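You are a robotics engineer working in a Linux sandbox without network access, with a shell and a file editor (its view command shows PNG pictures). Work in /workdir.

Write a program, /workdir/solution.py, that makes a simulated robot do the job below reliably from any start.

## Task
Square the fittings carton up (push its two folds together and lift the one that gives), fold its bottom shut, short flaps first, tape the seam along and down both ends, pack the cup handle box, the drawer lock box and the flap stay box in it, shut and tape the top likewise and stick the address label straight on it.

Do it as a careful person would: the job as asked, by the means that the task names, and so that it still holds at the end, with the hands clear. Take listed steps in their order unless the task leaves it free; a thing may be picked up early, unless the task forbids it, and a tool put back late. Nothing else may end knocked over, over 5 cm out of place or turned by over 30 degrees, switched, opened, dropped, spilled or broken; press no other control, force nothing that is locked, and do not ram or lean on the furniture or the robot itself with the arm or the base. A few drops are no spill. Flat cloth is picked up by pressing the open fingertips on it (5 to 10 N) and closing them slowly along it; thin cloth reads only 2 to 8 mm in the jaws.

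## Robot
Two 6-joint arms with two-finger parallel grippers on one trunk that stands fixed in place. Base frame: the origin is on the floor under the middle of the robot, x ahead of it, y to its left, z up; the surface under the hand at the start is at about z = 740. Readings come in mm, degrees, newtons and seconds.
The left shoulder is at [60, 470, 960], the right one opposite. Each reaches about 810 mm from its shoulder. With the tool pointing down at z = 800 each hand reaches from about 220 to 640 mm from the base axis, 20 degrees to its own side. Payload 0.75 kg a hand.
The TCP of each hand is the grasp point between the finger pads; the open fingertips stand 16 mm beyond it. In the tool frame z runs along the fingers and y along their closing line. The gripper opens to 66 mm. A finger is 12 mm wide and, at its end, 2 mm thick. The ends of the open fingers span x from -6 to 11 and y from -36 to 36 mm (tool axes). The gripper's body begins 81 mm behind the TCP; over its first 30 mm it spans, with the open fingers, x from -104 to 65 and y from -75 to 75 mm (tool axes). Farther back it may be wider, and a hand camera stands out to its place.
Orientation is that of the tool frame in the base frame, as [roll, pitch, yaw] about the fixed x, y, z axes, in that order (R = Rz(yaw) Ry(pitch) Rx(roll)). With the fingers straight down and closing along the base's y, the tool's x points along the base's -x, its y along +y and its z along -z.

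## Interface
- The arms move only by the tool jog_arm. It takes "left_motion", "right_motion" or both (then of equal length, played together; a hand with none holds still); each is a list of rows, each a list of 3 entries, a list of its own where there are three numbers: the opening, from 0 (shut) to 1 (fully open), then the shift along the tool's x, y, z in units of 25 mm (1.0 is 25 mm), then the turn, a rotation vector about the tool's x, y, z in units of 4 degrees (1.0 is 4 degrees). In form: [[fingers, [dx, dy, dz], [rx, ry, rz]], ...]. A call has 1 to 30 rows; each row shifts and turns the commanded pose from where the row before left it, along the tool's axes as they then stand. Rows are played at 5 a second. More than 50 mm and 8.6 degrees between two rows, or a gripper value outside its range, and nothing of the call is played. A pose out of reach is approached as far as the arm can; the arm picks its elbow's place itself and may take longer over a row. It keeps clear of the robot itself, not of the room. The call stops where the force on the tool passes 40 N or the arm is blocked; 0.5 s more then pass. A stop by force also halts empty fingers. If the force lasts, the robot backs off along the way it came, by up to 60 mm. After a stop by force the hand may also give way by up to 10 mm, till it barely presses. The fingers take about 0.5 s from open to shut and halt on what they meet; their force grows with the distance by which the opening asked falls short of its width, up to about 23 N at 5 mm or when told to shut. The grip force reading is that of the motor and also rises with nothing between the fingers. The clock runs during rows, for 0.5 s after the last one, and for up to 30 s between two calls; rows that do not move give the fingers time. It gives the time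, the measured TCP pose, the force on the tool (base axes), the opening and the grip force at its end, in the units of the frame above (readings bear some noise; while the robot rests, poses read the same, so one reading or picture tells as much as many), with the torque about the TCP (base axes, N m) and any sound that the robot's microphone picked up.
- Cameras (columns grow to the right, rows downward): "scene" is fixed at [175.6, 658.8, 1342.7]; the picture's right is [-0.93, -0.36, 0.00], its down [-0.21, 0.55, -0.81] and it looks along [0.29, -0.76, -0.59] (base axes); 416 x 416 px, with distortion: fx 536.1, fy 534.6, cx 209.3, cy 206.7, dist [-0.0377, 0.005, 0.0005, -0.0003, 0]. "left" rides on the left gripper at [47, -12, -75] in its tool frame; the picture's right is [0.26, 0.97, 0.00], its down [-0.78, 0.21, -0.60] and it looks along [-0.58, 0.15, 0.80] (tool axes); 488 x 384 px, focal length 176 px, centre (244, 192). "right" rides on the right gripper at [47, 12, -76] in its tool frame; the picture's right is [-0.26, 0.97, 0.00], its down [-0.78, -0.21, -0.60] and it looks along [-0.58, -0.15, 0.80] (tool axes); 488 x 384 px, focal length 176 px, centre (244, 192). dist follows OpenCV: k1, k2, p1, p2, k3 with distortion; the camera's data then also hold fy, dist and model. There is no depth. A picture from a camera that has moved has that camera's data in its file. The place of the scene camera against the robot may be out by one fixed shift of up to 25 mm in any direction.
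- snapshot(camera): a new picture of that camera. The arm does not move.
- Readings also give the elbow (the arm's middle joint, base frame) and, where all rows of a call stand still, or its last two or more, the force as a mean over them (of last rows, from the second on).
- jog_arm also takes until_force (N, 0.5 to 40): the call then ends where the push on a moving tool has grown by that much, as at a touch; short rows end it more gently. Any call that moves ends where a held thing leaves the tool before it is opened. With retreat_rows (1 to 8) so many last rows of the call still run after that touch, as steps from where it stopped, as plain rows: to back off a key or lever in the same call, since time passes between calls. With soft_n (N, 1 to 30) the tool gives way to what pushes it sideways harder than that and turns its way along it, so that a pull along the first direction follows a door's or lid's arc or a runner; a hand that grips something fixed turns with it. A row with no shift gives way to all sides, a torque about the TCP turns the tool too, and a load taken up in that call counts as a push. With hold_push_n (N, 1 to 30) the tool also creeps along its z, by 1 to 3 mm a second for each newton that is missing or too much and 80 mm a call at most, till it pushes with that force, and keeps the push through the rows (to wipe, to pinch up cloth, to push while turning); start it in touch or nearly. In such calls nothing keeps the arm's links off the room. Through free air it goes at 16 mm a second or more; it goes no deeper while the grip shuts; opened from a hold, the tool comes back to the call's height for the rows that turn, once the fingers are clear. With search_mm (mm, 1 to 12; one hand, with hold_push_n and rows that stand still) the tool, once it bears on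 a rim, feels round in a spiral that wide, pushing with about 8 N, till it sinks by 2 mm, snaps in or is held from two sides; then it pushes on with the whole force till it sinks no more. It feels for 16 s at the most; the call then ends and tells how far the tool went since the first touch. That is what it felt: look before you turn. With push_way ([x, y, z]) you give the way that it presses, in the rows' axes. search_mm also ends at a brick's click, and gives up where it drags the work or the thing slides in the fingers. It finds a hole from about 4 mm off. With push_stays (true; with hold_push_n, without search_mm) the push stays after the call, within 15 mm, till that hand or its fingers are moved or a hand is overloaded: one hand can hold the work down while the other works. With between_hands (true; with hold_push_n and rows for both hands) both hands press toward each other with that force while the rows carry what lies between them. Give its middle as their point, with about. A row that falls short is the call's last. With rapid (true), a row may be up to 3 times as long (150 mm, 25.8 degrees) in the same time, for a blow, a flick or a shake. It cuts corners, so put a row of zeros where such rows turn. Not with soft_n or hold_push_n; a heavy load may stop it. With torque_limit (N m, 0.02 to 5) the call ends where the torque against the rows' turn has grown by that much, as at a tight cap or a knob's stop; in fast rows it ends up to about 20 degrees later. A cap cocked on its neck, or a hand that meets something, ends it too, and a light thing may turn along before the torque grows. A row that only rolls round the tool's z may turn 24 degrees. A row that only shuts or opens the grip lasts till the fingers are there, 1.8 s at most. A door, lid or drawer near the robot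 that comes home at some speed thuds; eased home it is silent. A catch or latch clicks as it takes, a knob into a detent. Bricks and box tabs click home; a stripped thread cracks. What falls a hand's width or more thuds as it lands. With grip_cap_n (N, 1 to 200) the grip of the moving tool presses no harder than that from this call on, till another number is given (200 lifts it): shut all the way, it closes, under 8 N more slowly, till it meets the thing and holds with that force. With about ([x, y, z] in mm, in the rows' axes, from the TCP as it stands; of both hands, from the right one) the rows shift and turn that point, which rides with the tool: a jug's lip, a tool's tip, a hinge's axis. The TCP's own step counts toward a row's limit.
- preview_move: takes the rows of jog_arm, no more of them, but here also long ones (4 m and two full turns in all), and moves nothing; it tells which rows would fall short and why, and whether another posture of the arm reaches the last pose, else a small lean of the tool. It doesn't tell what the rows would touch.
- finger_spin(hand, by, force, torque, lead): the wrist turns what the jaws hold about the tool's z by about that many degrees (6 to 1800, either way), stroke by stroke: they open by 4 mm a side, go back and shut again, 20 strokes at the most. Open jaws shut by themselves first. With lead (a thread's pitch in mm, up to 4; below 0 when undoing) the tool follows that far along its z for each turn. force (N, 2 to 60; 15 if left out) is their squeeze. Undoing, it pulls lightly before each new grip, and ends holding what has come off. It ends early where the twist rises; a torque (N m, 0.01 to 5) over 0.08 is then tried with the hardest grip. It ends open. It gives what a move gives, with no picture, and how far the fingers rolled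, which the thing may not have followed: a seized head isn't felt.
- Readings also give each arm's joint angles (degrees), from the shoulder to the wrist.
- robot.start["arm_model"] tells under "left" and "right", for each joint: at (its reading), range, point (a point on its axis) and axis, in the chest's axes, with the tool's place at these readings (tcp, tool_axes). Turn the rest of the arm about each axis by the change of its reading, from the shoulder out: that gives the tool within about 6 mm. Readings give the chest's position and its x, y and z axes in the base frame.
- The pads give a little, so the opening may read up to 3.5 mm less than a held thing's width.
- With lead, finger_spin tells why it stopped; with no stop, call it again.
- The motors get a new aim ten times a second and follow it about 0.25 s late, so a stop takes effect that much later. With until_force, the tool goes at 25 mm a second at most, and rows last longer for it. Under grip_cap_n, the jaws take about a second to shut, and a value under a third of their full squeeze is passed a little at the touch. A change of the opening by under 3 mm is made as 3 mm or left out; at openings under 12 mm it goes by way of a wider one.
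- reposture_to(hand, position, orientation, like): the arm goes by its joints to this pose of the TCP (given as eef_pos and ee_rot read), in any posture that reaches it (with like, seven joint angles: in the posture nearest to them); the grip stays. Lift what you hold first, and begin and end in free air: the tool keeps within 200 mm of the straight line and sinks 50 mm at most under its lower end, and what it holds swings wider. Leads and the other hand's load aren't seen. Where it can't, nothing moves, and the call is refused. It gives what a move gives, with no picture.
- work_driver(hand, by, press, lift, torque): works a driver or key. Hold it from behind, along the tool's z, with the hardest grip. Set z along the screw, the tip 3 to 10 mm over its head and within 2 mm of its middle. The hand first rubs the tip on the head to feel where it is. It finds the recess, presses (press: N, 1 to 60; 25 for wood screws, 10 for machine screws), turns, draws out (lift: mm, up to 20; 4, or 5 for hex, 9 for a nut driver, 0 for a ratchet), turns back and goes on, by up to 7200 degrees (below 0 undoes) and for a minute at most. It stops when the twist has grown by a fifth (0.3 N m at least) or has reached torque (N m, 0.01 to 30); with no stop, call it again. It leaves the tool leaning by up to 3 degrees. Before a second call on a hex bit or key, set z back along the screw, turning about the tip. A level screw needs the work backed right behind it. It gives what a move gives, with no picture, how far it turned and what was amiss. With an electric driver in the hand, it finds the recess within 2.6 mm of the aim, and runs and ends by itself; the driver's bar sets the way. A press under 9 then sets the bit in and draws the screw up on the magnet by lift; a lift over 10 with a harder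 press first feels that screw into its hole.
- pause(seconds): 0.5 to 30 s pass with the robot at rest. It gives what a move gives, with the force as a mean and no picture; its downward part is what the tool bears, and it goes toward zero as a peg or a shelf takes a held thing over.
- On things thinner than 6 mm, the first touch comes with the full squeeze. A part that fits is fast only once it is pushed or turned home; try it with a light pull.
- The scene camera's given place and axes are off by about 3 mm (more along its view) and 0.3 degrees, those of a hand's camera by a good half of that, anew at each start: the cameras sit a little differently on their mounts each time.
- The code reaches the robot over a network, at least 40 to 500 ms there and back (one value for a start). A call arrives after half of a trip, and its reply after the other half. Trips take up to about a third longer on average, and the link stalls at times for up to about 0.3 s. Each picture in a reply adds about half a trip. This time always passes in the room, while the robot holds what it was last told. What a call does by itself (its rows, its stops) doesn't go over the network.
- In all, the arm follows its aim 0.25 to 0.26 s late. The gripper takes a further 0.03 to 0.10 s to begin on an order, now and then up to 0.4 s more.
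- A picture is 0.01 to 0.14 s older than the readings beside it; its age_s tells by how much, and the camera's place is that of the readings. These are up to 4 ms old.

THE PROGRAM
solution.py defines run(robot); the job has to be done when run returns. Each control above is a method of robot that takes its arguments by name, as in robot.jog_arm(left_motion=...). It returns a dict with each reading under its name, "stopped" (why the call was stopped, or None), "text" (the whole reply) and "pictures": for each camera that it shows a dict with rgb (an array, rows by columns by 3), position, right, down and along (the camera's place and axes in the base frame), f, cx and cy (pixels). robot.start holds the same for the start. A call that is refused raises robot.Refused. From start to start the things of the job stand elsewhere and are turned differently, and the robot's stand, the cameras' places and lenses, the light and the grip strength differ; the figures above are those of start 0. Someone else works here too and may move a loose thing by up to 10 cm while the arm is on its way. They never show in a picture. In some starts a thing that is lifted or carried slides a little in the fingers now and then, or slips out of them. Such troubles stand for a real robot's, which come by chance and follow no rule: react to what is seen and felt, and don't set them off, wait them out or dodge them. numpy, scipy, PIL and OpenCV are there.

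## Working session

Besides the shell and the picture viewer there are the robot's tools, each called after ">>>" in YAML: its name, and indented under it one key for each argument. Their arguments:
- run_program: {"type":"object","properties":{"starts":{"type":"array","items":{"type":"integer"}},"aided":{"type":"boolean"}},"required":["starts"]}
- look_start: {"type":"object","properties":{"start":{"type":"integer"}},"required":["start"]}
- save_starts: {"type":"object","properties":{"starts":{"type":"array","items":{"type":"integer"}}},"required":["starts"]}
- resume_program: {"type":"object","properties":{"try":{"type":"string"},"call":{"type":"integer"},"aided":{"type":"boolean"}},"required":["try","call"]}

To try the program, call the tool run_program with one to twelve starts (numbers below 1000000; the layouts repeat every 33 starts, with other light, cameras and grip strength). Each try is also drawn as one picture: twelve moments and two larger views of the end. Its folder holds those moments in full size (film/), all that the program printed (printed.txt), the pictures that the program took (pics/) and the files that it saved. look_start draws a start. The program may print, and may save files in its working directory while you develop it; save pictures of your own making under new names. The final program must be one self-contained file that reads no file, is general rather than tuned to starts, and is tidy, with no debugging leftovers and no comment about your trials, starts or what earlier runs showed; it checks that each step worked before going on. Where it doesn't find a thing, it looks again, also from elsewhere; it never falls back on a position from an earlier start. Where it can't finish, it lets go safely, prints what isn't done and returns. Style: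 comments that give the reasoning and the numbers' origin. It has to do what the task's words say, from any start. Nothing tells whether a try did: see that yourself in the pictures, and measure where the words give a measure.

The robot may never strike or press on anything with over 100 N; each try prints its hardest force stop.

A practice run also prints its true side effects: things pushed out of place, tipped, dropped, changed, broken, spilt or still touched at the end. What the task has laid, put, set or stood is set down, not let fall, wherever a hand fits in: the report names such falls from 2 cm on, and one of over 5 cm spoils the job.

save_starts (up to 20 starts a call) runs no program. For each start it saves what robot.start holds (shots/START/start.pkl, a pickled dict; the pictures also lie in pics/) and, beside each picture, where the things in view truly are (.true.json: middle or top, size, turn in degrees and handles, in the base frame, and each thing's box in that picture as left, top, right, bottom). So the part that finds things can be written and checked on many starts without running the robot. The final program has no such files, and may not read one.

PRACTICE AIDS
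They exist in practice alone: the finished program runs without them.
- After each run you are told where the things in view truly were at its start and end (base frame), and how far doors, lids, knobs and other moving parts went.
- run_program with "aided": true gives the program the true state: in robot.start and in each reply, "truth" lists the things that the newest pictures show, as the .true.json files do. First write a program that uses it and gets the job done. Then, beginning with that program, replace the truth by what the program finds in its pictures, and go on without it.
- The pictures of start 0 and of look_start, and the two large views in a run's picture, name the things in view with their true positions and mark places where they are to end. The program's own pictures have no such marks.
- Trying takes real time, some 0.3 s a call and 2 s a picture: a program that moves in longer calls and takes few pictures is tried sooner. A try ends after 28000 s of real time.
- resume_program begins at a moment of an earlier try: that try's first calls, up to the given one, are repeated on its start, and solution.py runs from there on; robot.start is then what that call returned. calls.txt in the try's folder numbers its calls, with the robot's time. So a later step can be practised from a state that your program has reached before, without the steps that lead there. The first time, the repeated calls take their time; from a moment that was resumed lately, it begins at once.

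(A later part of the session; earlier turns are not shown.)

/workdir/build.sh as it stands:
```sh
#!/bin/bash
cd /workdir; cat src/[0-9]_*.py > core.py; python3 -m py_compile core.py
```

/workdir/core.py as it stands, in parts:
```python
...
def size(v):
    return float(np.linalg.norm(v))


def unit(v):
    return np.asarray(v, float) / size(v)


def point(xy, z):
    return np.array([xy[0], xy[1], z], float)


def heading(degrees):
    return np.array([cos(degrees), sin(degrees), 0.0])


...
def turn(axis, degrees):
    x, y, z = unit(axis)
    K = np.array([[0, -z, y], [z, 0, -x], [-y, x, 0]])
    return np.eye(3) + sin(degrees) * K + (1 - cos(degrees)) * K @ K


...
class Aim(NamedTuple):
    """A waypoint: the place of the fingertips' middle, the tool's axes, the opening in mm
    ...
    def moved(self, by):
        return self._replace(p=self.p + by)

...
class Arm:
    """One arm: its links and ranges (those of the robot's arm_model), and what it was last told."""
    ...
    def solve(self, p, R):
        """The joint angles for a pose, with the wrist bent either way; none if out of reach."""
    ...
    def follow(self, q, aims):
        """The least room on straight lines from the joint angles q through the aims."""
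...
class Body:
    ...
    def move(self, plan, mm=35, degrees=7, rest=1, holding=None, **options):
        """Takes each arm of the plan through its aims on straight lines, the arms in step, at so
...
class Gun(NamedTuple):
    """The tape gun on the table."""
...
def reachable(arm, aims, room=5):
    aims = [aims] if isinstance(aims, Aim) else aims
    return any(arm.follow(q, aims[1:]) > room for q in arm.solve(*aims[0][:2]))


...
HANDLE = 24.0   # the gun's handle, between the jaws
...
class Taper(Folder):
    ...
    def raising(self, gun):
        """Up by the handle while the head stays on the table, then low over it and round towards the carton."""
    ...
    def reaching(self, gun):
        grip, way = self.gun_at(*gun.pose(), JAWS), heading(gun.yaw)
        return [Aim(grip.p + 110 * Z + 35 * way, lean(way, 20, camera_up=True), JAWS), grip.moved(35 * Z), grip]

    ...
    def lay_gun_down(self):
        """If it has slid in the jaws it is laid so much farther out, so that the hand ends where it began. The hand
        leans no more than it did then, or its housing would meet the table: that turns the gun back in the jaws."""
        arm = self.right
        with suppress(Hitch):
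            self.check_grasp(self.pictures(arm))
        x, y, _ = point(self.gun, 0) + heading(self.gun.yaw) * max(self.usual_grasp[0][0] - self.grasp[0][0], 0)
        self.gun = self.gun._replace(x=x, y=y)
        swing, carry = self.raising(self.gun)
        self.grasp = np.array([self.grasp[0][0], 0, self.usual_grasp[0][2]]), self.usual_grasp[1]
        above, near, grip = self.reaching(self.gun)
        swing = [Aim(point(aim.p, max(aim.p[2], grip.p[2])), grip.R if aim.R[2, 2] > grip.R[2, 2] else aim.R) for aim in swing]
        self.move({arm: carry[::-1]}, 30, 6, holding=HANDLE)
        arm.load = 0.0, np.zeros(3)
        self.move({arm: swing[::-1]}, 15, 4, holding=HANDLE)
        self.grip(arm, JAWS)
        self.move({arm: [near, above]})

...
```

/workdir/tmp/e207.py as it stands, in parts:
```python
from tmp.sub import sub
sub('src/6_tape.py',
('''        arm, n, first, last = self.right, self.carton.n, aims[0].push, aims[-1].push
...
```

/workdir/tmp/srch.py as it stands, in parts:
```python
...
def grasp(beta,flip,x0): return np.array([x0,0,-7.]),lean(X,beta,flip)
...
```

```bash
cd /workdir; cat src/4_job.py
```

```text
# ---------------------------------------------------------------- the job

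# Survey poses: the tips' place, the way and angle of the lean, and a roll about the fingers. Between
# them every joint turns widely, and both cameras see the leaflet, the boxes and the carton.
SURVEY = {"left": [((300, 230, 980), 0, -12, 0), ((400, 330, 970), -75, 40, 0), ((450, 150, 940), -100, 25, -30),
                   ((350, 30, 950), -10, 35, 0), ((300, 120, 1000), 30, 20, 20), ((430, 200, 1010), -30, -5, 0)],
          "right": [((300, -300, 980), 0, -12, 0), ((420, -470, 970), 60, 35, 0), ((470, -300, 950), 100, 25, 30),
                    ((340, -240, 950), 15, 35, 0), ((300, -400, 1000), -25, 15, -20), ((430, -480, 1010), 20, -5, 0)]}
REST = {"left": (310, 330, 1000.0), "right": (310, -450, 1000.0)}
DEPTH, OFF_MIDDLE = 25.0, 12.0   # the fingertips on a box: below its top, and from its middle when it is packed
PLATE = Block(60, 0, 0, 240, 1300, 150)   # the arms' base plate, with the 20 mm that the robot keeps from it


def gaze(target, way, tilt, far):
    """The fingers point at the target: the camera sees best along them."""
    R = lean(heading(way), tilt)
    return Aim(target - R @ (20, 0, far), R, JAWS)


def hover(aim):
    """Well above the aim, and drawn back as the hand leans, or the arm would have to stretch for it."""
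    return aim.moved(Z * 90 - aim.R[:, 2] * (40, 40, 0))


def reachable(arm, aims, room=5):
    aims = [aims] if isinstance(aims, Aim) else aims
    return any(arm.follow(q, aims[1:]) > room for q in arm.solve(*aims[0][:2]))


class Hands:
    """Ways of moving and looking that all the steps share."""

    plate = PLATE

    def __init__(self, robot):
        self.body = Body(robot)
        self.left, self.right = self.arms = self.body.arms
        self.move, self.rise = self.body.move, self.body.rise

    def both(self, pose, *stations):
        """The plan that takes each arm through pose(arm, *station) for each station."""
        return {arm: [pose(arm, *station) for station in stations] for arm in self.arms}

    def approach(self, plan, **options):
        """Through free air to the plan's first aims, and on through the rest, ready for exact work."""
        self.body.enter(plan)
        if any(len(aims) > 1 for aims in plan.values()):
            self.move(plan, **options)
        demand(max(size(self.body.lag(arm)) for arm in plan) < 22, "something is in the hand's way")
        self.body.trim(*plan)

    def settle(self, arm):
        """In free air: friction leaves a hand up to 5 mm off its aim, which is asked for again till it is there."""
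        for _ in range(3):
            if size(self.body.lag(arm)) > 1.5:
                self.body.trim(arm)
                self.move({arm: arm.aim})

    def bear(self, plan, force):
        """From 9 mm above its aim each hand sinks till it presses with this force; gives how far above the aim
        that is. Fingertips that can't slide are stiff, 4 N for each mm, so no picture is exact enough for it."""
        free, heights = {arm: self.body.force(arm)[2] for arm in plan}, dict.fromkeys(plan, 9.0)
        for _ in range(14):
            self.move({arm: aim.moved(Z * heights[arm]) for arm, aim in plan.items()}, 8)
            missing = {arm: force - self.body.force(arm)[2] + free[arm] for arm in plan}
            if max(missing.values()) < 0:
                return heights
            for arm in plan:
                heights[arm] -= np.clip(missing[arm] / 3, 1.5, 4) * (missing[arm] >= 0)
        raise Hitch("there is nothing under the fingertips")

    def look(self, plan):
        self.body.enter(plan)
        return self.pictures(*plan)

    def vantage(self, arm, target, way, tilt, far=210):
        """The pose for a look at the target that comes nearest to this way and tilt."""
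        for back, (swing, by) in product((0, 80, 160), sorted(product(range(-60, 61, 15), range(-20, 51, 10)), key=size)):
            aim = gaze(target, way + swing, tilt + by, far + back)
            if reachable(arm, aim, 10):
                return aim
        raise Hitch(f"the {arm.name} hand can't get a look at {target.round()}")

    def pictures(self, *arms):
        return [self.body.picture(arm) for arm in arms]

    def grip(self, arm, gap=0):
        self.move({arm: arm.aim.opened(gap)}, rest=3)

    def rest(self, *arms):
        """Up, and out of the way of the other arm."""
        for arm in arms:
            self.rise(arm)
        self.body.enter({arm: Aim(np.array(REST[arm.name]), lean(X, 0), JAWS) for arm in arms})

    def withdraw(self):
        """After a hitch: lets go, and backs out along the fingers."""
        for arm in self.arms:
            self.body.reckon(arm)
            arm.load, arm.trim = (0.0, np.zeros(3)), np.zeros(6)
        for way_out, arm in product((lambda arm: self.grip(arm, min(JAWS, self.body.gap(arm) + 25)),
                                     lambda arm: self.move({arm: arm.aim.moved(Z * 15 - arm.aim.R[:, 2] * 50)}, mm=12),
                                     self.rest), self.arms):
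            with suppress(Hitch):
                way_out(arm)

    def attempt(self, step, *arguments, tries=4):
        """Every step begins by looking, so after a hitch it can simply be begun again. The robot keeps off its
        plate by its readings, which are out by a centimetre: where it objects, the plate is given more room."""
        for tries_left in range(tries - 1, -1, -1):
            try:
                return step(*arguments)
            except Hitch as hitch:
                print(f"{step.__name__.replace('_', ' ')}: {hitch}")
                self.plate = self.plate._replace(x=self.plate.x + 8) if "robot's body" in str(hitch) else PLATE
                self.withdraw()
                if not tries_left:
                    raise


class Bench(Hands):
    """What is known of the things on the table, and the handling of the small boxes."""

    kerb = 165   # boxes to the left of this leave the hands all the room that they can use; it gives way on a narrow table
    futile = ()  # the boxes that haven't followed the fingertips, each with the way in which it was drawn

    def survey(self):
        views = self.pictures(*self.arms)
        for poses in zip(SURVEY["left"], SURVEY["right"]):
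            views += self.look({arm: Aim(np.array(p, float), lean(heading(way), tilt) @ turn(Z, roll))
                                for arm, (p, way, tilt, roll) in zip(self.arms, poses)})
        demand(calibrate(self.arms, views) > 40, "too little is to be seen to check the arms by")
        for arm in self.arms:
            self.body.reckon(arm)
        self.near_edge, self.left_edge = find_table(views)
        self.feeder, self.label = find_feeder(views[::2], (self.near_edge + 120, 780), (-100, self.left_edge - 40))
        self.carton = find_flat_carton(views[1::2])
        self.gun = find_gun(views[1::2], self.carton)
        self.boxes = {colour: find_box(views[2::2], colour, self.screen) for colour in BOXES}

    @property
    def screen(self):
        """What is left out of a picture when a box is looked for: the feeder hides them, and the gun is red too."""
        return [block.corners() for block in (self.feeder, self.label, *self.gun.blocks())]

    def sweep(self, arm):
        """Views of this arm's side of the table, for a thing that isn't where it was."""
        self.rest(*self.arms)
        return [view for p, way, tilt, roll in SURVEY[arm.name]
                for view in self.look({arm: Aim(np.array(p, float) + Z * 60, lean(heading(way), tilt) @ turn(Z, roll))})]

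    def obstacles(self, *but):
        """All that stands on the table but the named things. The flat carton is in no hand's way."""
        carton = [self.carton.block()] if self.carton.lower_shut and "carton" not in but else []
        return [self.feeder, self.label, *self.gun.blocks(), *carton] + [box for colour, box in self.boxes.items() if colour not in but]

    def clear(self, aims, *but, off_plate=0):
        points = hand(aims)
        return all(thing.distance(points) > 4 for thing in [self.plate._replace(x=self.plate.x + off_plate), *self.obstacles(*but)])

    def drag(self, routes, force=7):
        """Presses the shut fingertips on a thing's top and draws it along the routes."""
        self.approach({arm: [hover(aims[0]), aims[0].moved(Z * 25)] for arm, aims in routes.items()})
        heights = self.bear({arm: aims[0] for arm, aims in routes.items()}, 4)
        self.move({arm: [aim._replace(push=force * (0.4 * unit(aims[-1].p - aims[0].p + 1e-3) - Z)).moved(Z * heights[arm]) for aim in aims]
                   for arm, aims in routes.items()}, 14, 5)
        self.move({arm: [Aim(arm.aim.p + Z * 8, arm.aim.R), hover(Aim(*arm.aim[:2]))] for arm in routes}, 20)

    def pressing(self, arm, places, top, tilts, but="carton"):
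        """Aims for dragging through these places, leaning no more than need be; None if there are none."""
        for tilt, swing in product(tilts, (0, 25, -25, 50, -50, 12, -12, 37, -37)):
            aims = [Aim(point(xy, top), lean(heading(bearing(point(xy, 0) - arm.shoulder) + swing), tilt), 0) for xy in places]
            if reachable(arm, [hover(aims[0]), *aims, hover(aims[-1])]) and self.clear(aims, but):
                return aims
        return None

    # ---- boxes

    def grip_on(self, box, way, offset, tilt=0, slack=20):
        """Jaws across the box, `offset` from its middle along `way`."""
        way = heading(box.yaw + way)
        return Aim(point(box.at() + way * offset, TABLE + box.height - DEPTH), lean(way, tilt), min(JAWS, box.width + slack))

    def can_grip(self, aim, *gone):
        return self.clear([aim], *gone) and reachable(self.left, [aim.moved(Z * 120), aim])

    def grips(self, colour, box):
        return ((way, offset, tilt, slack) for slack, tilt, offset, way in product((20, 9), (0, 20, 35), (0, 20, -20), (0, 180))
                if self.can_grip(self.grip_on(box, way, offset, tilt, slack), colour))

    def packing_grips(self, colour, box, margin=0):
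        """The ways in which it can be gripped for packing, when the carton stands by and the boxes before it are gone."""
        gone = list(BOXES)[:list(BOXES).index(colour) + 1]
        carton = self.carton if self.carton.lower_shut else Carton(max(305, self.near_edge + 90), 10, 90, lower_shut=1)
        return [way for way in (0, 180) if self.can_grip(aim := self.grip_on(box, way, OFF_MIDDLE, 0, 20 + 2 * margin), *gone)
                and carton.block().distance(hand([aim])) > 4 + margin]

    def locate(self, colour):
        """Looks at a box from above its last place, and for it if it isn't there."""
        box = self.boxes[colour]
        views = self.look({self.left: self.vantage(self.left, box.at(), bearing(box.at() - self.left.shoulder), 10, 190)})
        try:
            self.boxes[colour] = find_box(views, colour, self.screen)
        except Hitch:
            self.boxes[colour] = find_box(self.sweep(self.left), colour, self.screen)

    def take(self, colour, *grip):
        """Grips a box, after a last look from just above it."""
        arm, box = self.left, self.boxes[colour]
        self.rise(arm, 880)
        self.approach({arm: [self.grip_on(box, *grip).moved(Z * up) for up in (120, 70)]})
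        seen = self.boxes[colour] = find_box(self.pictures(arm), colour, self.screen, box)
        demand(size(np.subtract(seen, box)[:3]) < 15, f"the {BOX_NAMES[colour]} has been moved")
        aim = self.grip_on(seen, *grip)
        self.approach({arm: aim.moved(Z * 32)}, mm=15)
        self.move({arm: aim}, mm=8, until_force=20)
        self.grip(arm)
        demand(abs(self.body.gap(arm) - box.width + 2) < 5, f"the {BOX_NAMES[colour]} isn't in the jaws")

    def parking(self, colour):
        """Places on the left of the table, clear of the hands' work on the carton. The nearest come first,
        but a row that is filled from the near edge on leaves the most room for the others."""
        box = self.boxes[colour]
        spots = [box._replace(x=x, y=y, yaw=yaw) for x in np.arange(260, 640, 15) for y in np.arange(155, 420, 15) for yaw in (0, 45, 90, 135)]
        spots.sort(key=lambda spot: size(np.subtract(spot, box)[:2]) + spot.x + abs(spot.yaw - 90) / 2)
        for self.kerb in range(self.kerb, 119, -15):
            if found := list(islice((spot for spot in spots if self.parked(colour, spot, 6)), 12)):
                return found
        return []

    def parked(self, colour, box, margin=0):
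        """It lies beyond the kerb, can be gripped when its turn comes, and leaves room to grip those before it."""
        rim, before = box.rim(), [self.boxes[other] for other in list(self.boxes)[:list(self.boxes).index(colour)]]
        return (rim[:, 1].min() > self.kerb + margin and box.y < self.left_edge - 25 - margin and box.x > self.near_edge + 25 + margin
                and all(thing.distance(rim) > 15 + 2 * margin for thing in self.obstacles(colour))
                and self.packing_grips(colour, box, margin)
                and all(box.distance(hand([self.grip_on(other, way, OFF_MIDDLE)])) > 4 + margin
                        for other in before if other.y > self.kerb for way in (0, 180)))

    def park(self, colour):
        """Sets a box aside. One that the fingers can't get round is first drawn out by its top."""
        self.locate(colour)
        for _ in range(5):
            box = self.boxes[colour]
            if self.parked(colour, box):
                return
            spots = self.parking(colour)
            demand(spots, f"there is no room for the {BOX_NAMES[colour]}")
            for spot, grip, by in product(spots, self.grips(colour, box), (0, 180)):
                spot = spot._replace(yaw=spot.yaw + by)
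                start, end = self.grip_on(box, *grip), self.grip_on(spot, *grip)
                passed = [thing.height for thing in self.obstacles(colour)
                          if thing.distance(np.linspace(box.at(), spot.at(), 12)) < 70]
                route = [aim.moved(Z * up).opened(0) for aim, up in zip((start, start, end, end), (0, *[max(passed, default=12) + 15] * 2, 12))]
                passing = [Aim(*between(*route[1:3], share), box.width) for share in np.linspace(0, 1, 7)]
                if self.can_grip(end, colour) and self.clear(passing, colour) and reachable(self.left, [start.moved(Z * 120), *route]):
                    self.take(colour, *grip)
                    self.boxes[colour] = box._replace(x=(box.x + spot.x) / 2, y=(box.y + spot.y) / 2)
                    self.move({self.left: route[1:]}, mm=25, holding=box.width)
                    self.move({self.left: end.opened(0)}, mm=5, rest=0)
                    self.grip(self.left, end.gap)
                    self.move({self.left: end.moved(Z * 90)}, mm=20)
                    self.boxes[colour] = spot
                    self.boxes[colour] = find_box(self.pictures(self.left), colour, self.screen, spot)
                    break
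            else:
                self.draw_out(colour)
        demand(self.parked(colour, self.boxes[colour]), f"the {BOX_NAMES[colour]} is still in the way")

    def draw_out(self, colour):
        """Either hand draws it to the nearest place where the left one can grip it, if need be by one end or pushing
        the carton. A hand that leans far is the last resort, for it bears on the edge of its fingers."""
        box = self.boxes[colour]

        @cache
        def goal(far, way, pushing):
            there = box._replace(x=box.x + far * cos(way), y=box.y + far * sin(way))
            swept = np.concatenate([box.rim() + far * share * heading(way) for share in (0.25, 0.5, 0.75, 1)])
            return (there.x > self.near_edge + 20 and there.y < self.left_edge - 30
                    and all(thing.distance(swept) > 3 for thing in self.obstacles(colour) + [self.carton.block()] * (not pushing))
                    and len(list(islice(self.grips(colour, there), 4))) == 4 and there)

        ways = [way for way in range(0, 360, 20) if (colour, way) not in self.futile]
        for tilts, along, pushing, far, way, arm in product(((15, 0, -20, 30), (37, 45, 55)), (0, 28, -28), (False, True),
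                                                            (40, 80, 120, 160, 200), ways, self.arms):
            places = box.at(along) + np.outer(np.linspace(-8, far - 8, 5), heading(way))
            if goal(far, way, pushing) and (aims := self.pressing(arm, places, TABLE + box.height, tilts, colour)):
                self.rest(*self.arms)
                self.drag({arm: aims}, 8)
                self.boxes[colour] = goal(far, way, pushing)
                self.rest(self.right)
                self.locate(colour)
                self.futile += ((colour, way),) * (size(self.boxes[colour].at() - box.at()) < 15)
                return
        raise Hitch(f"the {BOX_NAMES[colour]} can't be got at")

    def clear_the_way(self):
        """A box that can't be got at may be free once the others are gone. If not, the work on the carton has to go round it."""
        for colour in 2 * sorted(self.boxes, key=lambda colour: size(self.boxes[colour].at() - (250, 300, TABLE))):
            if not self.parked(colour, self.boxes[colour]):
                with suppress(Hitch):
                    self.attempt(self.park, colour, tries=3)
```

```bash
cd /workdir; for s in 228 233; do echo == $s; grep -n "CP\|STEP\|HITCH" runs/128_start$s/log.txt | cut -c1-160; done; cat fresh.py | head -80
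```

```text
== 228
14:== HITCH Hitch("the label feeder isn't to be seen")
65:== HITCH Hitch('the thing has left the fingers')
82:== HITCH Hitch("the flap stay box isn't in the jaws")
145:== CP 148  t255
148:== STEP square
172:== CP 175  t304
175:== STEP roll
186:== CP 193  t336
189:== STEP fold_short_flaps
199:== CP 211  t368
202:== STEP fold_long_flaps
212:== CP 223  t390
215:== STEP fold_long_flaps
229:== CP 240  t416
232:== STEP tape
254:== HITCH Hitch('the thing has left the fingers')
262:== CP 272  t483
265:== STEP tape
332:== CP 336  t628
338:== STEP roll
346:== CP 349  t652
349:== STEP roll
357:== CP 360  t667
360:== STEP roll
370:== CP 375  t695
373:== STEP roll
383:== CP 390  t723
386:== STEP pack
398:== CP 408  t752
401:== STEP pack
427:== CP 436  t807
430:== STEP pack
435:== CP 442  t818
436:== STEP pack
467:== CP 472  t871
470:== STEP pack
475:== CP 478  t882
476:== STEP pack
506:== CP 507  t932
509:== STEP pack
514:== CP 513  t944
515:== STEP fold_short_flaps
525:== CP 523  t963
528:== STEP fold_long_flaps
538:== CP 535  t988
541:== STEP fold_long_flaps
555:== CP 552  t1014
558:== STEP tape
619:== HITCH Hitch('the thing has left the fingers')
627:== CP 611  t1139
630:== STEP tape
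664:== HITCH Hitch("the right hand can't reach [ 512. -613. 1015.]")
671:== CP 654  t1229
677:== STEP address
721:== CP 700  t1318
722:== STEP None
== 233
100:== CP 101  t162
103:== STEP square
115:== CP 116  t182
118:== STEP square
122:== HITCH Hitch('the carton has been moved')
131:== CP 131  t206
134:== STEP square
158:== CP 158  t252
161:== STEP roll
172:== CP 175  t281
175:== STEP fold_short_flaps
185:== CP 193  t311
188:== STEP fold_long_flaps
198:== CP 205  t332
201:== STEP fold_long_flaps
215:== CP 222  t356
218:== STEP tape
278:== CP 277  t474
284:== STEP roll
292:== CP 290  t496
295:== STEP roll
303:== CP 301  t510
306:== STEP roll
316:== CP 316  t537
319:== STEP roll
328:== CP 328  t557
331:== STEP pack
342:== CP 343  t581
345:== STEP pack
364:== HITCH Hitch('the thing has left the fingers')
372:== CP 369  t630
375:== STEP pack
403:== CP 400  t689
406:== STEP pack
411:== CP 406  t701
412:== STEP pack
427:== HITCH Hitch('the drawer lock box has been moved')
435:== CP 426  t736
438:== STEP pack
487:== CP 477  t816
490:== STEP pack
495:== CP 483  t828
496:== STEP pack
525:== CP 511  t873
528:== STEP pack
533:== CP 517  t885
534:== STEP fold_short_flaps
543:== CP 526  t901
546:== STEP fold_long_flaps
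556:== CP 538  t925
559:== STEP fold_long_flaps
573:== CP 555  t949
576:== STEP tape
598:== HITCH Hitch("the right hand can't reach [ 505. -607. 1018.]")
605:== CP 586  t1010
608:== STEP tape
704:== CP 682  t1194
710:== STEP address
755:== CP 728  t1285
756:== STEP None
import sys; sys.path.insert(0,'/workdir')
import dev
def run(robot): dev.run(robot,maxh=8)
```

```bash
cd /workdir; sed -n 630,676p runs/128_start228/log.txt | cut -c1-230; echo ======; sed -n 576,607p runs/128_start233/log.txt | cut -c1-230
```

```text
== STEP tape
#615 t1146 l [ 289  -43 1010] e[-1 -1  1] F[ 0 -1 -2] o66
#616 t1148 r [ 458 -212 1010] e[2 0 0] F[ 1  0 -2] o66
#617 t1153 l [ 310  330 1000] e[-3  1  1] F[ 3 -2  1] o66 | r [ 310 -450 1000] e[1 2 0] F[2 0 0] o66
#618 t1155 r [ 517 -613 1000] e[ 1  0 -1] F[-5  1 -1] o66
   find_gun [ 604.9 -592.5   85.2    0. ] agree 0.88 true [604.0, -593.0, 769.0] 86.0 0
#620 t1159 r [ 608 -558  878] e[2 0 0] F[-6  0  0] o66
#621 t1161 r [ 608 -558  803] e[3 0 1] F[0 0 1] o66
#622 t1162 r [ 608 -558  803] e[3 0 0] F[1 0 1] o66
   find_gun [ 604.7 -590.9   85.4    0. ] agree 0.97 true [604.0, -593.0, 769.0] 86.0 0
#624 t1164 r [ 608 -556  748] e[0 1 1] F[1 0 0] o66
#625 t1166 r [ 608 -556  748] e[-1  1  0] F[ 0 -1  3] o22
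#626 t1170 r [ 444 -641  749] e[-2  8  0] F[ 5 -1 -2] o22
#627 t1172 r [ 444 -641  749] e[-3  7  0] F[ 2 -1 -2] o66
#628 t1174 r [ 444 -641  878] e[-4  5 -1] F[ 0  0 -3] o66
#629 t1176 r [ 444 -641 1000] e[-4  4 -4] F[ 1  0 -2] o66
#630 t1177 r [ 497 -627 1000] e[-4  3 -3] F[-4  1 -2] o66
   find_gun [ 404.7 -643.6   15.7    0. ] agree 0.94 true [404.0, -643.0, 769.0] 16.0 0
#632 t1179 r [ 497 -627 1040] e[-3  3 -2] F[-4  2 -2] o66
#634 t1184 r [ 478 -623  861] e[-3  0 -7] F[ 1 -1  1] o66
#635 t1186 r [ 444 -632  786] e[-4  2 -5] F[1 0 1] o66
#636 t1187 r [ 444 -632  786] e[-4  2 -6] F[0 0 1] o66
#637 t1189 r [ 444 -632  751] e[ 1 -1  1] F[-1  1  2] o66
#638 t1191 r [ 444 -632  751] e[ 2 -2  1] F[-2  1  2] o22
#639 t1195 r [ 497 -618  927] e[-3  3 -5] F[-5  1 -5] o22
#641 t1203 r [ 467 -432  993] e[0 3 5] F[-3  0  0] o24
#642 t1207 l [312 -76 912] e[-1 -2  3] F[-1  3  0] o66
#643 t1209 r [ 539 -244  982] e[ 4 11 16] F[-3 -1  6] o23
#644 t1210 r [ 514 -223  982] e[14  5 20] F[5 0 8] o22
#645 t1212 l [ 312  -76 1010] e[-1  3  0] F[ 0 -1 -2] o66
#646 t1215 l [ 310  330 1000] e[-2  1 -3] F[ 2 -2  0] o66
#647 t1217 r [ 533 -239  982] e[ 3  4 16] F[-2 -1  6] o23
   find_grasp [-19.7   0.   -9.3] [-0.  14.2 -0. ] agree 0.84  handle [ 527. -245.  981.] true [526.0, -241.0, 981.0] 135.0 90
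#648 t1217 r [ 533 -239  982] e[ 3  4 16] F[-2 -1  6] o23
== HITCH Hitch("the right hand can't reach [ 512. -613. 1015.]")
#649 t1219 l [308 331 997] e[-3  1  0] F[ 2 -1  0] o66
#650 t1220 r [ 536 -235  998] e[ 3 -4 -4] F[ 1 -1  1] o48
#651 t1222 l [ 308  331 1062] e[-3  1  0] F[ 0  0 -2] o66
#652 t1224 r [ 512 -263 1047] e[ -1  -2 -10] F[ 3  1 -1] o48
#653 t1226 l [ 310  330 1000] e[-1  1  0] F[0 0 1] o66
#654 t1229 r [ 310 -450 1000] e[ 0  1 -5] F[3 0 1] o66
== CP 654  t1229
#655 t1234 l [ 288  -43 1006] e[-1 -1  0] F[-1  3 -1] o66 | r [ 458 -212 1006] e[ 0  0 -7] F[-5 -2 -2] o66
   find_carton [ 372.1 -126.1  140.2   90.    88.    86.7   41.2    0.     1. ] agree 0.96 in[ 372 -127  748] -40 backB=90 backT=90 backW=93 frontT=90 leftB=90 leftT=91 leftW=87 rightB=90 rightT=93 rightW=87
   tape_seen [1. 0. 0.] agree 0.96 true [679.0, -434.0, 769.0] 104.0 0
#658 t1236 l [200  17 949] e[-1  2  2] F[ 1 -4 -1] o66 | r [ 523 -289  949] e[ 1 -3 -8] F[-5  0 -2] o66
   tape_seen [1. 1. 1.] agree 0.96 true [679.0, -434.0, 769.0] 104.0 0
======
== STEP tape
#559 t953 l [ 293  -47 1010] e[-4 -1  0] F[ 0 -1 -1] o66
#560 t954 r [ 462 -216 1010] e[ 2 -3  0] F[-6 -1  0] o66
#561 t959 l [ 310  330 1000] e[-1 -1  0] F[ 3 -2  1] o66 | r [ 310 -450 1000] e[-2  1 -2] F[2 1 2] o66
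#562 t961 r [ 507 -621 1000] e[-3  0 -2] F[-4  1 -1] o66
   find_gun [ 410.3 -646.4   14.6    0. ] agree 0.93 true [410.0, -645.0, 769.0] 14.0 0
#564 t962 r [ 507 -621 1040] e[-2  0 -2] F[-4  2 -2] o66
#566 t967 r [ 484 -627  861] e[-4  1 -5] F[1 0 2] o66
#567 t969 r [ 450 -636  786] e[-4  1 -4] F[ 1 -1  1] o66
#568 t970 r [ 450 -636  786] e[-4  1 -5] F[0 0 1] o66
#569 t972 r [ 450 -636  751] e[ 0 -1  0] F[-1  1  2] o66
#570 t973 r [ 450 -636  751] e[ 2 -1  1] F[-1  0  2] o22
#571 t978 r [ 503 -622  927] e[ 1  8 -7] F[-4  2 -6] o22
#573 t986 r [ 467 -432  994] e[6 9 8] F[-2 -1  2] o24
#574 t989 l [315 -79 912] e[-3 -1  0] F[0 4 0] o66
#575 t991 r [ 543 -247  982] e[12  8 19] F[-1 -1  9] o24
#576 t992 r [ 518 -226  982] e[14 11 25] F[ 2  0 11] o22
#577 t994 l [ 315  -79 1010] e[-2  0  0] F[ 0 -1 -3] o66
#578 t997 l [ 310  330 1000] e[1 2 0] F[ 3 -1  1] o66
#579 t998 r [ 537 -242  982] e[ 3  5 21] F[-2  0 10] o22
   find_grasp [-22.3   0.  -12.4] [-0.  14.6  0. ] agree 0.88  handle [ 529. -249.  984.] true [533.0, -247.0, 982.0] 161.0 87
#580 t998 r [ 537 -242  982] e[ 3  5 21] F[-2  0 10] o22
== HITCH Hitch("the right hand can't reach [ 505. -607. 1018.]")
#581 t1000 l [ 310  332 1000] e[-1  2 -1] F[ 3 -2  0] o66
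#582 t1002 r [ 540 -237 1004] e[ 1 -3 -7] F[ 1 -1  0] o48
#583 t1004 l [ 310  332 1065] e[0 2 1] F[-1  0 -2] o66
#584 t1006 r [ 516 -265 1052] e[  0  -3 -13] F[ 3  1 -2] o48
#585 t1007 l [ 310  330 1000] e[2 4 0] F[ 0 -1  1] o66
#586 t1010 r [ 310 -450 1000] e[-3  0 -4] F[3 0 1] o66
== CP 586  t1010
#587 t1014 l [ 292  -46 1002] e[ 2  0 -1] F[-2  3 -1] o66 | r [ 461 -215 1002] e[ 0 -2 -8] F[-5 -1 -1] o66
   find_carton [ 375.9 -129.6  140.1   90.    88.    45.    47.1    0.     1. ] agree 0.93 in[ 383 -133  748] -40 backT=46 backW=92 frontT=47 leftB=90 leftT=88 leftW=88 rightT=88 rightW=88
```

```bash
cd /workdir; cat rs.sh; cat > tmp/e208.py <<'EOF'
from tmp.sub import sub
sub('src/6_tape.py',
("""        swing = [Aim(point(aim.p, max(aim.p[2], grip.p[2])), grip.R if aim.R[2, 2] > grip.R[2, 2] else aim.R) for aim in swing]
        self.move({arm: carry[::-1]}, 30, 6, holding=HANDLE)
""",
"""        swing = [Aim(point(aim.p, max(aim.p[2], grip.p[2])), grip.R if aim.R[2, 2] > grip.R[2, 2] else aim.R) for aim in swing]
        swing, carry = ([within_reach(arm, aim) for aim in aims] for aims in (swing, carry))
        self.move({arm: carry[::-1]}, 30, 6, holding=HANDLE)
"""))
sub('src/4_job.py',
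("""class Hands:
""",
"""def within_reach(arm, aim):
    \"\"\"The aim, drawn in towards the shoulder if the arm would have to stretch for it.\"\"\"
    inward = unit(point(arm.shoulder - aim.p, 0))
    return next((nearer for far in range(0, 110, 10) if reachable(arm, nearer := aim.moved(inward * far), 0)), aim)


class Hands:
"""))
EOF
python3 -m tmp.e208; ./build.sh
cat > tmp/t_lay.py <<'EOF'
import numpy as np, core as c
from core import *
arm=Arm('right')
class T(Taper):
    def __init__(s): pass
t=T()
for slid,rot in ((0,0),(20,5),(40,10),(63,14.6),(75,20),(63,25)):
  for g in (Gun(410,-646,14.6),Gun(404,-700,16),Gun(420,-640,22)):
    t.grasp=(np.array([41.0-slid,0,-12]), turn(Y,rot)@t.usual_grasp[1])
    x,y,_=point(g,0)+heading(g.yaw)*slid
    gun=g._replace(x=x,y=y)
    swing,carry=t.raising(gun)
    t.grasp=np.array([t.grasp[0][0],0,t.usual_grasp[0][2]]),t.usual_grasp[1]
    above,near,grip=t.reaching(gun)
    swing=[Aim(point(aim.p, max(aim.p[2], grip.p[2])), grip.R if aim.R[2, 2] > grip.R[2, 2] else aim.R) for aim in swing]
    old=carry[::-1]+swing[::-1]
    new=[within_reach(arm,a) for a in old]
    f=lambda aims:[round(arm.follow(q,aims[1:]),1) for q in arm.solve(*aims[0][:2])]
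    print(slid,rot,g[:3],f(old),f(new),[round(size(a.p-b.p)) for a,b in zip(old,new)])
EOF
python3 -m tmp.t_lay
```

```text
#!/bin/bash
# rs.sh run call [extra args] : make solution.py resume
cd /workdir; ./build.sh; cat > solution.py <<F
import sys; sys.path.insert(0,'/workdir')
import dev
def run(robot): dev.run(robot,resume=('$1',$2),${3:-maxh=0})
F
0 0 (410, -646, 14.6) [np.float64(15.0), -inf] [np.float64(15.0), -inf] [0, 0, 0, 0, 0, 0, 0, 0, 0, 0, 0]
0 0 (404, -700, 16) [np.float64(15.0), -inf] [np.float64(15.0), -inf] [0, 0, 0, 0, 0, 0, 0, 0, 0, 0, 0]
0 0 (420, -640, 22) [np.float64(15.0), -inf] [np.float64(15.0), -inf] [0, 0, 0, 0, 0, 0, 0, 0, 0, 0, 0]
20 5 (410, -646, 14.6) [np.float64(12.1), -inf] [np.float64(12.1), -inf] [0, 0, 0, 0, 0, 0, 0, 0, 0, 0, 0]
20 5 (404, -700, 16) [np.float64(12.1), -inf] [np.float64(12.1), -inf] [0, 0, 0, 0, 0, 0, 0, 0, 0, 0, 0]
20 5 (420, -640, 22) [np.float64(12.1), -inf] [np.float64(12.1), -inf] [0, 0, 0, 0, 0, 0, 0, 0, 0, 0, 0]
40 10 (410, -646, 14.6) [np.float64(-1.0), -inf] [np.float64(2.2), -inf] [0, 0, 0, 0, 10, 0, 0, 0, 0, 0, 0]
40 10 (404, -700, 16) [-inf, -inf] [np.float64(4.4), -inf] [0, 0, 0, 10, 10, 0, 0, 0, 0, 0, 0]
40 10 (420, -640, 22) [np.float64(4.7), -inf] [np.float64(4.7), -inf] [0, 0, 0, 0, 0, 0, 0, 0, 0, 0, 0]
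63 14.6 (410, -646, 14.6) [-inf, -inf] [np.float64(0.4), -inf] [0, 0, 0, 40, 40, 0, 0, 0, 0, 0, 0]
63 14.6 (404, -700, 16) [-inf, -inf] [np.float64(0.6), -inf] [0, 0, 0, 40, 40, 0, 0, 0, 0, 0, 0]
63 14.6 (420, -640, 22) [-inf, -inf] [np.float64(0.0), -inf] [0, 0, 0, 30, 30, 0, 0, 0, 0, 0, 0]
75 20 (410, -646, 14.6) [-inf, -inf] [np.float64(1.8), -inf] [0, 0, 0, 90, 80, 0, 0, 0, 0, 0, 0]
75 20 (404, -700, 16) [-inf, -inf] [np.float64(0.4), -inf] [0, 0, 0, 80, 70, 10, 0, 0, 0, 0, 0]
75 20 (420, -640, 22) [-inf, -inf] [np.float64(0.3), -inf] [0, 0, 0, 70, 70, 0, 0, 0, 0, 0, 0]
63 25 (410, -646, 14.6) [-inf, -inf] [np.float64(1.5), -inf] [0, 0, 0, 100, 90, 10, 0, 0, 0, 0, 0]
63 25 (404, -700, 16) [-inf, -inf] [np.float64(0.9), -inf] [0, 0, 0, 90, 80, 10, 0, 0, 0, 0, 0]
63 25 (420, -640, 22) [-inf, -inf] [np.float64(0.1), -inf] [0, 0, 0, 80, 70, 0, 0, 0, 0, 0, 0]
```

```bash
cd /workdir; sed -i 's/nearer := aim.moved(inward \* far), 0)), aim)/nearer := aim.moved(inward * far), 2)), aim)/' src/4_job.py; grep -n "within_reach" -A3 src/4_job.py; ./rs.sh 128_start233 555 "maxh=1,stop=('address',),limit=60"; cat solution.py; sed -n 1,200p dev.py | grep -n "def run" -A40 | head -70
```

```text
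32:def within_reach(arm, aim):
33-    """The aim, drawn in towards the shoulder if the arm would have to stretch for it."""
34-    inward = unit(point(arm.shoulder - aim.p, 0))
35-    return next((nearer for far in range(0, 110, 10) if reachable(arm, nearer := aim.moved(inward * far), 2)), aim)
import sys; sys.path.insert(0,'/workdir')
import dev
def run(robot): dev.run(robot,resume=('128_start233',555),maxh=1,stop=('address',),limit=60)
106:def run(robot,resume=None,stop=(),maxh=3,limit=10**6,then=None):
107-    global STOP,MAXH,LIMIT; STOP,MAXH,LIMIT=stop,maxh,limit
108-    try:
109-        if resume:
110-            job=pickle.load(open(glob.glob(f'/workdir/runs/{resume[0]}*/cp/{resume[1]}.pkl')[0],'rb')); job.body.robot=Tap(robot,resume[1]); job.rise=job.body.rise
111-            job.gun,job.gun_home=(g._replace(lie=0) if g and g[3]==1 else g for g in (job.gun,job.gun_home))
112-            then(job) if then else job.finish()
113-        else: core.run(Tap(robot))
114-    except SystemExit: say('== stopped')
115-    except Exception: say(traceback.format_exc()[-600:])
```

>>> resume_program:
  try: "128_start233"
  call: 555
  aided: true

```text
start 233: the program ran to its end; ended at 952 s after 3 calls; force stops 0; side effects: none; picture: runs/129_start233/film.png
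truly, at the start (base frame, mm): fittings carton middle [302.0, -195.0, 742.0], turned -97.0 degrees; cup handle box middle [366.0, 113.0, 761.0], turned 74.0 degrees; fittings carton inside top [258.0, -189.0, 818.0], turned -97.0 degrees; drawer lock box middle [261.0, 54.0, 760.0], turned -120.0 degrees; flap stay box middle [244.0, 220.0, 757.0], turned -93.0 degrees; address label middle [506.0, 119.0, 815.0], turned -126.0 degrees; fittings carton left top flap middle [391.0, -170.0, 748.0], turned to 0.0 degrees (shut 90.0, open 0.0); fittings carton front top flap middle [390.0, -206.0, 742.0], turned to 0.0 degrees (shut 90.0, open 0.0); fittings carton left wall middle [306.0, -160.0, 748.0], turned to 2.0 degrees (shut 90.0, open 0.0); fittings carton back top flap middle [372.0, -354.0, 751.0], turned to 0.0 degrees (shut 90.0, open 0.0); fittings carton back wall middle [284.0, -344.0, 751.0], turned to 178.0 degrees (shut 90.0, open 0.0); fittings carton left bottom flap middle [222.0, -150.0, 748.0], turned to 0.0 degrees (shut 90.0, open 0.0); fittings carton front bottom flap middle [214.0, -184.0, 742.0], turned to 0.0 degrees (shut 90.0, open 0.0); leaflet middle [621.0, -274.0, 873.0], turned -93.0 degrees; fittings carton right top flap middle [364.0, -389.0, 744.0], turned to -0.0 degrees (shut 90.0, open 0.0); fittings carton right wall middle [280.0, -379.0, 744.0], turned to 2.0 degrees (shut 90.0, open 0.0)
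truly, at the end (base frame, mm): fittings carton middle [433.0, -75.0, 792.0], turned -40.0 degrees; cup handle box middle [387.0, -132.0, 805.0], turned -132.0 degrees; address label middle [506.0, 119.0, 815.0], turned -126.0 degrees; fittings carton right top flap middle [441.0, -183.0, 841.0], turned to 87.9 degrees (shut 90.0, open 0.0); fittings carton left top flap middle [329.0, -87.0, 840.0], turned to 88.0 degrees (shut 90.0, open 0.0); fittings carton back top flap middle [355.0, -174.0, 869.0], turned to 46.4 degrees (shut 90.0, open 0.0); fittings carton front top flap middle [415.0, -97.0, 869.0], turned to 47.4 degrees (shut 90.0, open 0.0); fittings carton left wall middle [300.0, -63.0, 792.0], turned to 88.5 degrees (shut 90.0, open 0.0); fittings carton right wall middle [470.0, -207.0, 792.0], turned to 88.5 degrees (shut 90.0, open 0.0); leaflet middle [621.0, -274.0, 873.0], turned -93.0 degrees; fittings carton back wall middle [337.0, -195.0, 792.0], turned to 91.5 degrees (shut 90.0, open 0.0); label feeder middle [527.0, 104.0, 777.0], turned -126.0 degrees; red tape gun middle [497.0, -606.0, 769.0], turned 14.0 degrees
truly, parts that move: fittings carton left top flap turns from 90 (shut) to 0 (open) degrees: 0 at the start, 0 to 158.6 on the way, 88 at the end; fittings carton front top flap turns from 90 (shut) to 0 (open) degrees: 0 at the start, -0.7 to 90.3 on the way, 47.4 at the end; fittings carton left wall turns from 90 (shut) to 0 (open) degrees: 2 at the start, 2 to 135 on the way, 88.5 at the end; fittings carton back top flap turns from 90 (shut) to 0 (open) degrees: 0 at the start, -1 to 90.3 on the way, 46.4 at the end; fittings carton back wall turns from 90 (shut) to 0 (open) degrees: 178 at the start, 45 to 178 on the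 way, 91.5 at the end; fittings carton left bottom flap turns from 90 (shut) to 0 (open) degrees: 0 at the start, 0 to 160 on the way, 89.7 at the end; fittings carton front bottom flap turns from 90 (shut) to 0 (open) degrees: 0 at the start, -3.7 to 90.4 on the way, 90 at the end; fittings carton right top flap turns from 90 (shut) to 0 (open) degrees: -0 at the start, -0.6 to 161.3 on the way, 87.9 at the end
```

```bash
cd /workdir; cat runs/129_start233/log.txt | cut -c1-250; cat runs/129_start233/printed.txt | tail -5
```

```text
== CP 555  t949
#556 t951 l [ 293  -47 1000] e[-4 -1 -1] F[ 0 -2 -1] o66 | r [ 462 -216 1000] e[ 2 -1  1] F[-5 -2 -1] o66
   find_carton [ 376.8 -130.   140.    90.    88.    43.7   47.1    0.     1. ] agree 0.94 in[ 384 -134  748] -40 backB=90 backT=46 backW=92 frontT=47 leftB=90 leftT=88 leftW=88 rightT=88 rightW=88
== STEP tape
== stopped
```

```bash
cd /workdir; grep -n "LIMIT\|MAXH\|STOP" dev.py | cut -c1-200
```

```text
25:            if r.get('stopped'): say('   STOP',r['stopped'][:110])
96:    if r and (r.__name__ in STOP or TAP.n>LIMIT or SEEN[-20:]==[r.__name__]*20): raise SystemExit
102:    if len(HITCHES)>MAXH: raise SystemExit
105:STOP=(); LIMIT=10**6; MAXH=3
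107:    global STOP,MAXH,LIMIT; STOP,MAXH,LIMIT=stop,maxh,limit
```

```bash
cd /workdir; ./rs.sh 128_start233 555 "maxh=1,stop=('address',),limit=590"
```

```text
(no output)
```

>>> resume_program:
  try: "128_start233"
  call: 555
  aided: true

```text
start 233: the program ran to its end; ended at 1078 s after 62 calls; force stops 0; side effects: none; picture: runs/130_start233/film.png
truly, at the start (base frame, mm): fittings carton middle [302.0, -195.0, 742.0], turned -97.0 degrees; cup handle box middle [366.0, 113.0, 761.0], turned 74.0 degrees; fittings carton inside top [258.0, -189.0, 818.0], turned -97.0 degrees; drawer lock box middle [261.0, 54.0, 760.0], turned -120.0 degrees; flap stay box middle [244.0, 220.0, 757.0], turned -93.0 degrees; address label middle [506.0, 119.0, 815.0], turned -126.0 degrees; fittings carton left top flap middle [391.0, -170.0, 748.0], turned to 0.0 degrees (shut 90.0, open 0.0); fittings carton front top flap middle [390.0, -206.0, 742.0], turned to 0.0 degrees (shut 90.0, open 0.0); fittings carton left wall middle [306.0, -160.0, 748.0], turned to 2.0 degrees (shut 90.0, open 0.0); fittings carton back top flap middle [372.0, -354.0, 751.0], turned to 0.0 degrees (shut 90.0, open 0.0); fittings carton back wall middle [284.0, -344.0, 751.0], turned to 178.0 degrees (shut 90.0, open 0.0); fittings carton left bottom flap middle [222.0, -150.0, 748.0], turned to 0.0 degrees (shut 90.0, open 0.0); fittings carton front bottom flap middle [214.0, -184.0, 742.0], turned to 0.0 degrees (shut 90.0, open 0.0); leaflet middle [621.0, -274.0, 873.0], turned -93.0 degrees; fittings carton right top flap middle [364.0, -389.0, 744.0], turned to -0.0 degrees (shut 90.0, open 0.0); fittings carton right wall middle [280.0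, -379.0, 744.0], turned to 2.0 degrees (shut 90.0, open 0.0)
truly, at the end (base frame, mm): fittings carton middle [433.0, -75.0, 792.0], turned -40.0 degrees; address label middle [506.0, 119.0, 815.0], turned -126.0 degrees; fittings carton right top flap middle [441.0, -183.0, 839.0], turned to 89.8 degrees (shut 90.0, open 0.0); fittings carton left top flap middle [329.0, -87.0, 839.0], turned to 89.8 degrees (shut 90.0, open 0.0); fittings carton right wall middle [470.0, -207.0, 792.0], turned to 88.5 degrees (shut 90.0, open 0.0); fittings carton back top flap middle [361.0, -166.0, 843.0], turned to 90.1 degrees (shut 90.0, open 0.0); fittings carton left wall middle [299.0, -63.0, 792.0], turned to 88.5 degrees (shut 90.0, open 0.0); fittings carton front top flap middle [408.0, -104.0, 843.0], turned to 90.1 degrees (shut 90.0, open 0.0); leaflet middle [632.0, -271.0, 873.0], turned -92.0 degrees; fittings carton back wall middle [337.0, -195.0, 792.0], turned to 91.5 degrees (shut 90.0, open 0.0); label feeder middle [527.0, 104.0, 777.0], turned -126.0 degrees; red tape gun middle [501.0, -605.0, 769.0], turned 14.0 degrees
truly, parts that move: fittings carton left top flap turns from 90 (shut) to 0 (open) degrees: 0 at the start, 0 to 90.1 on the way, 89.8 at the end; fittings carton front top flap turns from 90 (shut) to 0 (open) degrees: 0 at the start, 0 to 90.1 on the way, 90.1 at the end; fittings carton left wall turns from 90 (shut) to 0 (open) degrees: 2 at the start, 2 to 88.5 on the way, 88.5 at the end; fittings carton back top flap turns from 90 (shut) to 0 (open) degrees: 0 at the start, 0 to 90.3 on the way, 90.1 at the end; fittings carton back wall turns from 90 (shut) to 0 (open) degrees: 178 at the start, 91.5 to 178 on the way,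 91.5 at the end; fittings carton left bottom flap turns from 90 (shut) to 0 (open) degrees: 0 at the start, 0 to 0 on the way, 0 at the end; fittings carton front bottom flap turns from 90 (shut) to 0 (open) degrees: 0 at the start, 0 to 0 on the way, 0 at the end; fittings carton right top flap turns from 90 (shut) to 0 (open) degrees: -0 at the start, -0 to 90 on the way, 89.8 at the end
```

```bash
cd /workdir; cat runs/130_start233/log.txt | cut -c1-200 | head -70
```

```text
== CP 555  t949
#556 t951 l [ 293  -47 1000] e[-4 -1 -1] F[ 0 -1 -1] o66 | r [ 462 -216 1000] e[ 2 -1  1] F[-5 -2 -1] o66
   find_carton [ 376.8 -129.9  139.8   90.    88.    44.3   47.6    0.     1. ] agree 0.94 backT=46 backW=92 frontT=47 leftT=88 leftW=88 rightT=88 rightW=88
== STEP tape
#559 t953 l [ 293  -47 1010] e[-3 -1 -1] F[ 0 -1 -2] o66
#560 t954 r [ 462 -216 1010] e[ 3 -2  0] F[-5 -1 -2] o66
#561 t959 l [ 310  330 1000] e[-1  0 -1] F[ 2 -1  1] o66 | r [ 310 -450 1000] e[-2  2 -1] F[2 1 1] o66
#562 t961 r [ 507 -621 1000] e[-3  1 -2] F[-4  2 -1] o66
   find_gun [ 410.8 -646.1   14.7    0. ] agree 0.93 true [410.0, -645.0, 769.0] 14.0 0
#564 t962 r [ 507 -621 1040] e[-2  0 -2] F[-4  2 -2] o66
#566 t967 r [ 484 -627  861] e[-4  0 -5] F[0 1 2] o66
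#567 t969 r [ 450 -636  786] e[-4  2 -4] F[ 1 -1  0] o66
#568 t970 r [ 450 -636  786] e[-4  2 -4] F[0 0 1] o66
#569 t972 r [ 450 -636  751] e[ 0 -1  0] F[-1  1  2] o66
#570 t973 r [ 450 -636  751] e[ 0 -1  0] F[-1  1  1] o22
#571 t978 r [ 502 -622  928] e[ 0  6 -7] F[-5  1 -5] o22
#573 t986 r [ 468 -432  995] e[-5  3 -3] F[-3  0 -4] o22
#574 t989 l [316 -78 912] e[-4  0  0] F[-2  3  0] o66
#575 t992 r [ 543 -247  983] e[-5  5 -1] F[-6 -1 -2] o22
#576 t993 r [ 518 -225  983] e[-4  3 -5] F[ 4  1 -4] o22
   still_there 1.0 agree 0.94 [ 3.9 -1.2  0.6]
   find_grasp [ 41.8   0.  -15.5] [ 0.  -1.5 -0. ] agree 0.96  handle [ 506. -236. 1019.] true [509.0, -237.0, 1019.0] 81.0 91
#579 t994 r [ 516 -227  983] e[-3 -1  0] F[ 1  1 -6] o22
#580 t995 r [ 516 -227  983] e[-3  0  1] F[ 2  1 -6] o22
#581 t998 l [316 -78 856] e[ 0  5 -6] F[-2  4 17] o65
   heard rip
#582 t1000 r [ 503 -216  983] e[-3  0 -2] F[ 8 -1 -4] o22
#583 t1001 r [ 502 -214  983] e[-3 -1 -2] F[ 7 -4 -4] o22
#584 t1002 r [ 501 -213  983] e[-2 -1 -2] F[ 8 -2 -5] o22
   heard snap, rip
#585 t1003 r [ 501 -213  995] e[-4  1 -3] F[ 5 -3 -8] o23
#586 t1004 r [ 498 -210  995] e[-2  1 -1] F[ 6 -3 -5] o23
#587 t1005 r [ 497 -209  995] e[ 0  0 -1] F[ 8 -2 -5] o23
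   heard rip
#588 t1006 r [ 497 -209 1011] e[-2 -2 -2] F[ 4 -3 -7] o23
   heard rip
#589 t1008 r [ 497 -208 1033] e[-2 -2 -2] F[ 5 -3 -7] o23
   heard rip
#590 t1012 r [ 483 -195 1053] e[ 2 -3  0] F[3 1 3] o22
   heard rip
#591 t1014 r [ 428 -151 1053] e[ 2 -2  0] F[2 1 4] o22
#592 t1020 l [395 -77 872] e[ 1  2 -2] F[-3  3  0] o0
   heard rip
#593 t1021 l [395 -77 850] e[ 2 -1  2] F[ 2 -2 18] o0
   heard rip
#594 t1024 r [ 348  -84 1055] e[ 2 -2  1] F[ 0 -2  4] o22
   heard rip
#595 t1026 r [ 305  -48 1055] e[ 6 -3  1] F[ 0 -3  5] o22
#597 t1033 r [173  62 974] e[-5 -1 -5] F[ 0  0 -3] o22
#598 t1034 r [179  61 974] e[ 3 -9 -7] F[-3  6 -5] o22
   heard rip
#599 t1035 r [186  57 974] e[-1 -7 -6] F[-4  8 -5] o22
   heard rip
#600 t1036 r [189  55 974] e[-1 -7 -6] F[-5  7 -5] o23
#601 t1037 r [192  52 974] e[-3 -5 -7] F[-5  9 -5] o23
#602 t1039 r [192  52 959] e[-3 -4 -4] F[-5  3 -2] o23
   heard rip, snap, rip
#603 t1040 r [192  53 942] e[-3 -5 -6] F[-5  3 -2] o23
   heard snap
#604 t1044 r [264  -7 997] e[-3 -2  0] F[-4  7 -3] o23
#605 t1049 r [ 544 -245 1091] e[ 0 -2  5] F[-3 -1 -5] o22
#606 t1051 l [395 -15 936] e[ 0  1 -2] F[ 4 -3  0] o0
   find_grasp [ 30.6   0.  -17.5] [ -0.  -12.1  -0. ] agree 0.93  handle [ 527. -264. 1123.] true [535.0, -263.0, 1134.0] 72.0 94
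#609 t1060 r [ 488 -626  967] e[ 3 -3  4] F[-5  1 -5] o21
#610 t1066 r [ 450 -636  752] e[ 0 -2  2] F[-2  0  1] o22
#611 t1067 r [ 450 -636  752] e[ 0 -1  3] F[-1  1  1] o66
#612 t1069 r [ 484 -627  861] e[3 0 5] F[ 0  0 -1] o66
== CP 612  t1069
#613 t1071 r [ 484 -627 1040] e[1 2 3] F[ 1  0 -1] o66
#615 t1078 l [292 -45 948] e[0 1 1] F[-1  3  0] o66 | r [ 461 -215  948] e[-2 -1 -7] F[1 0 2] o66
```

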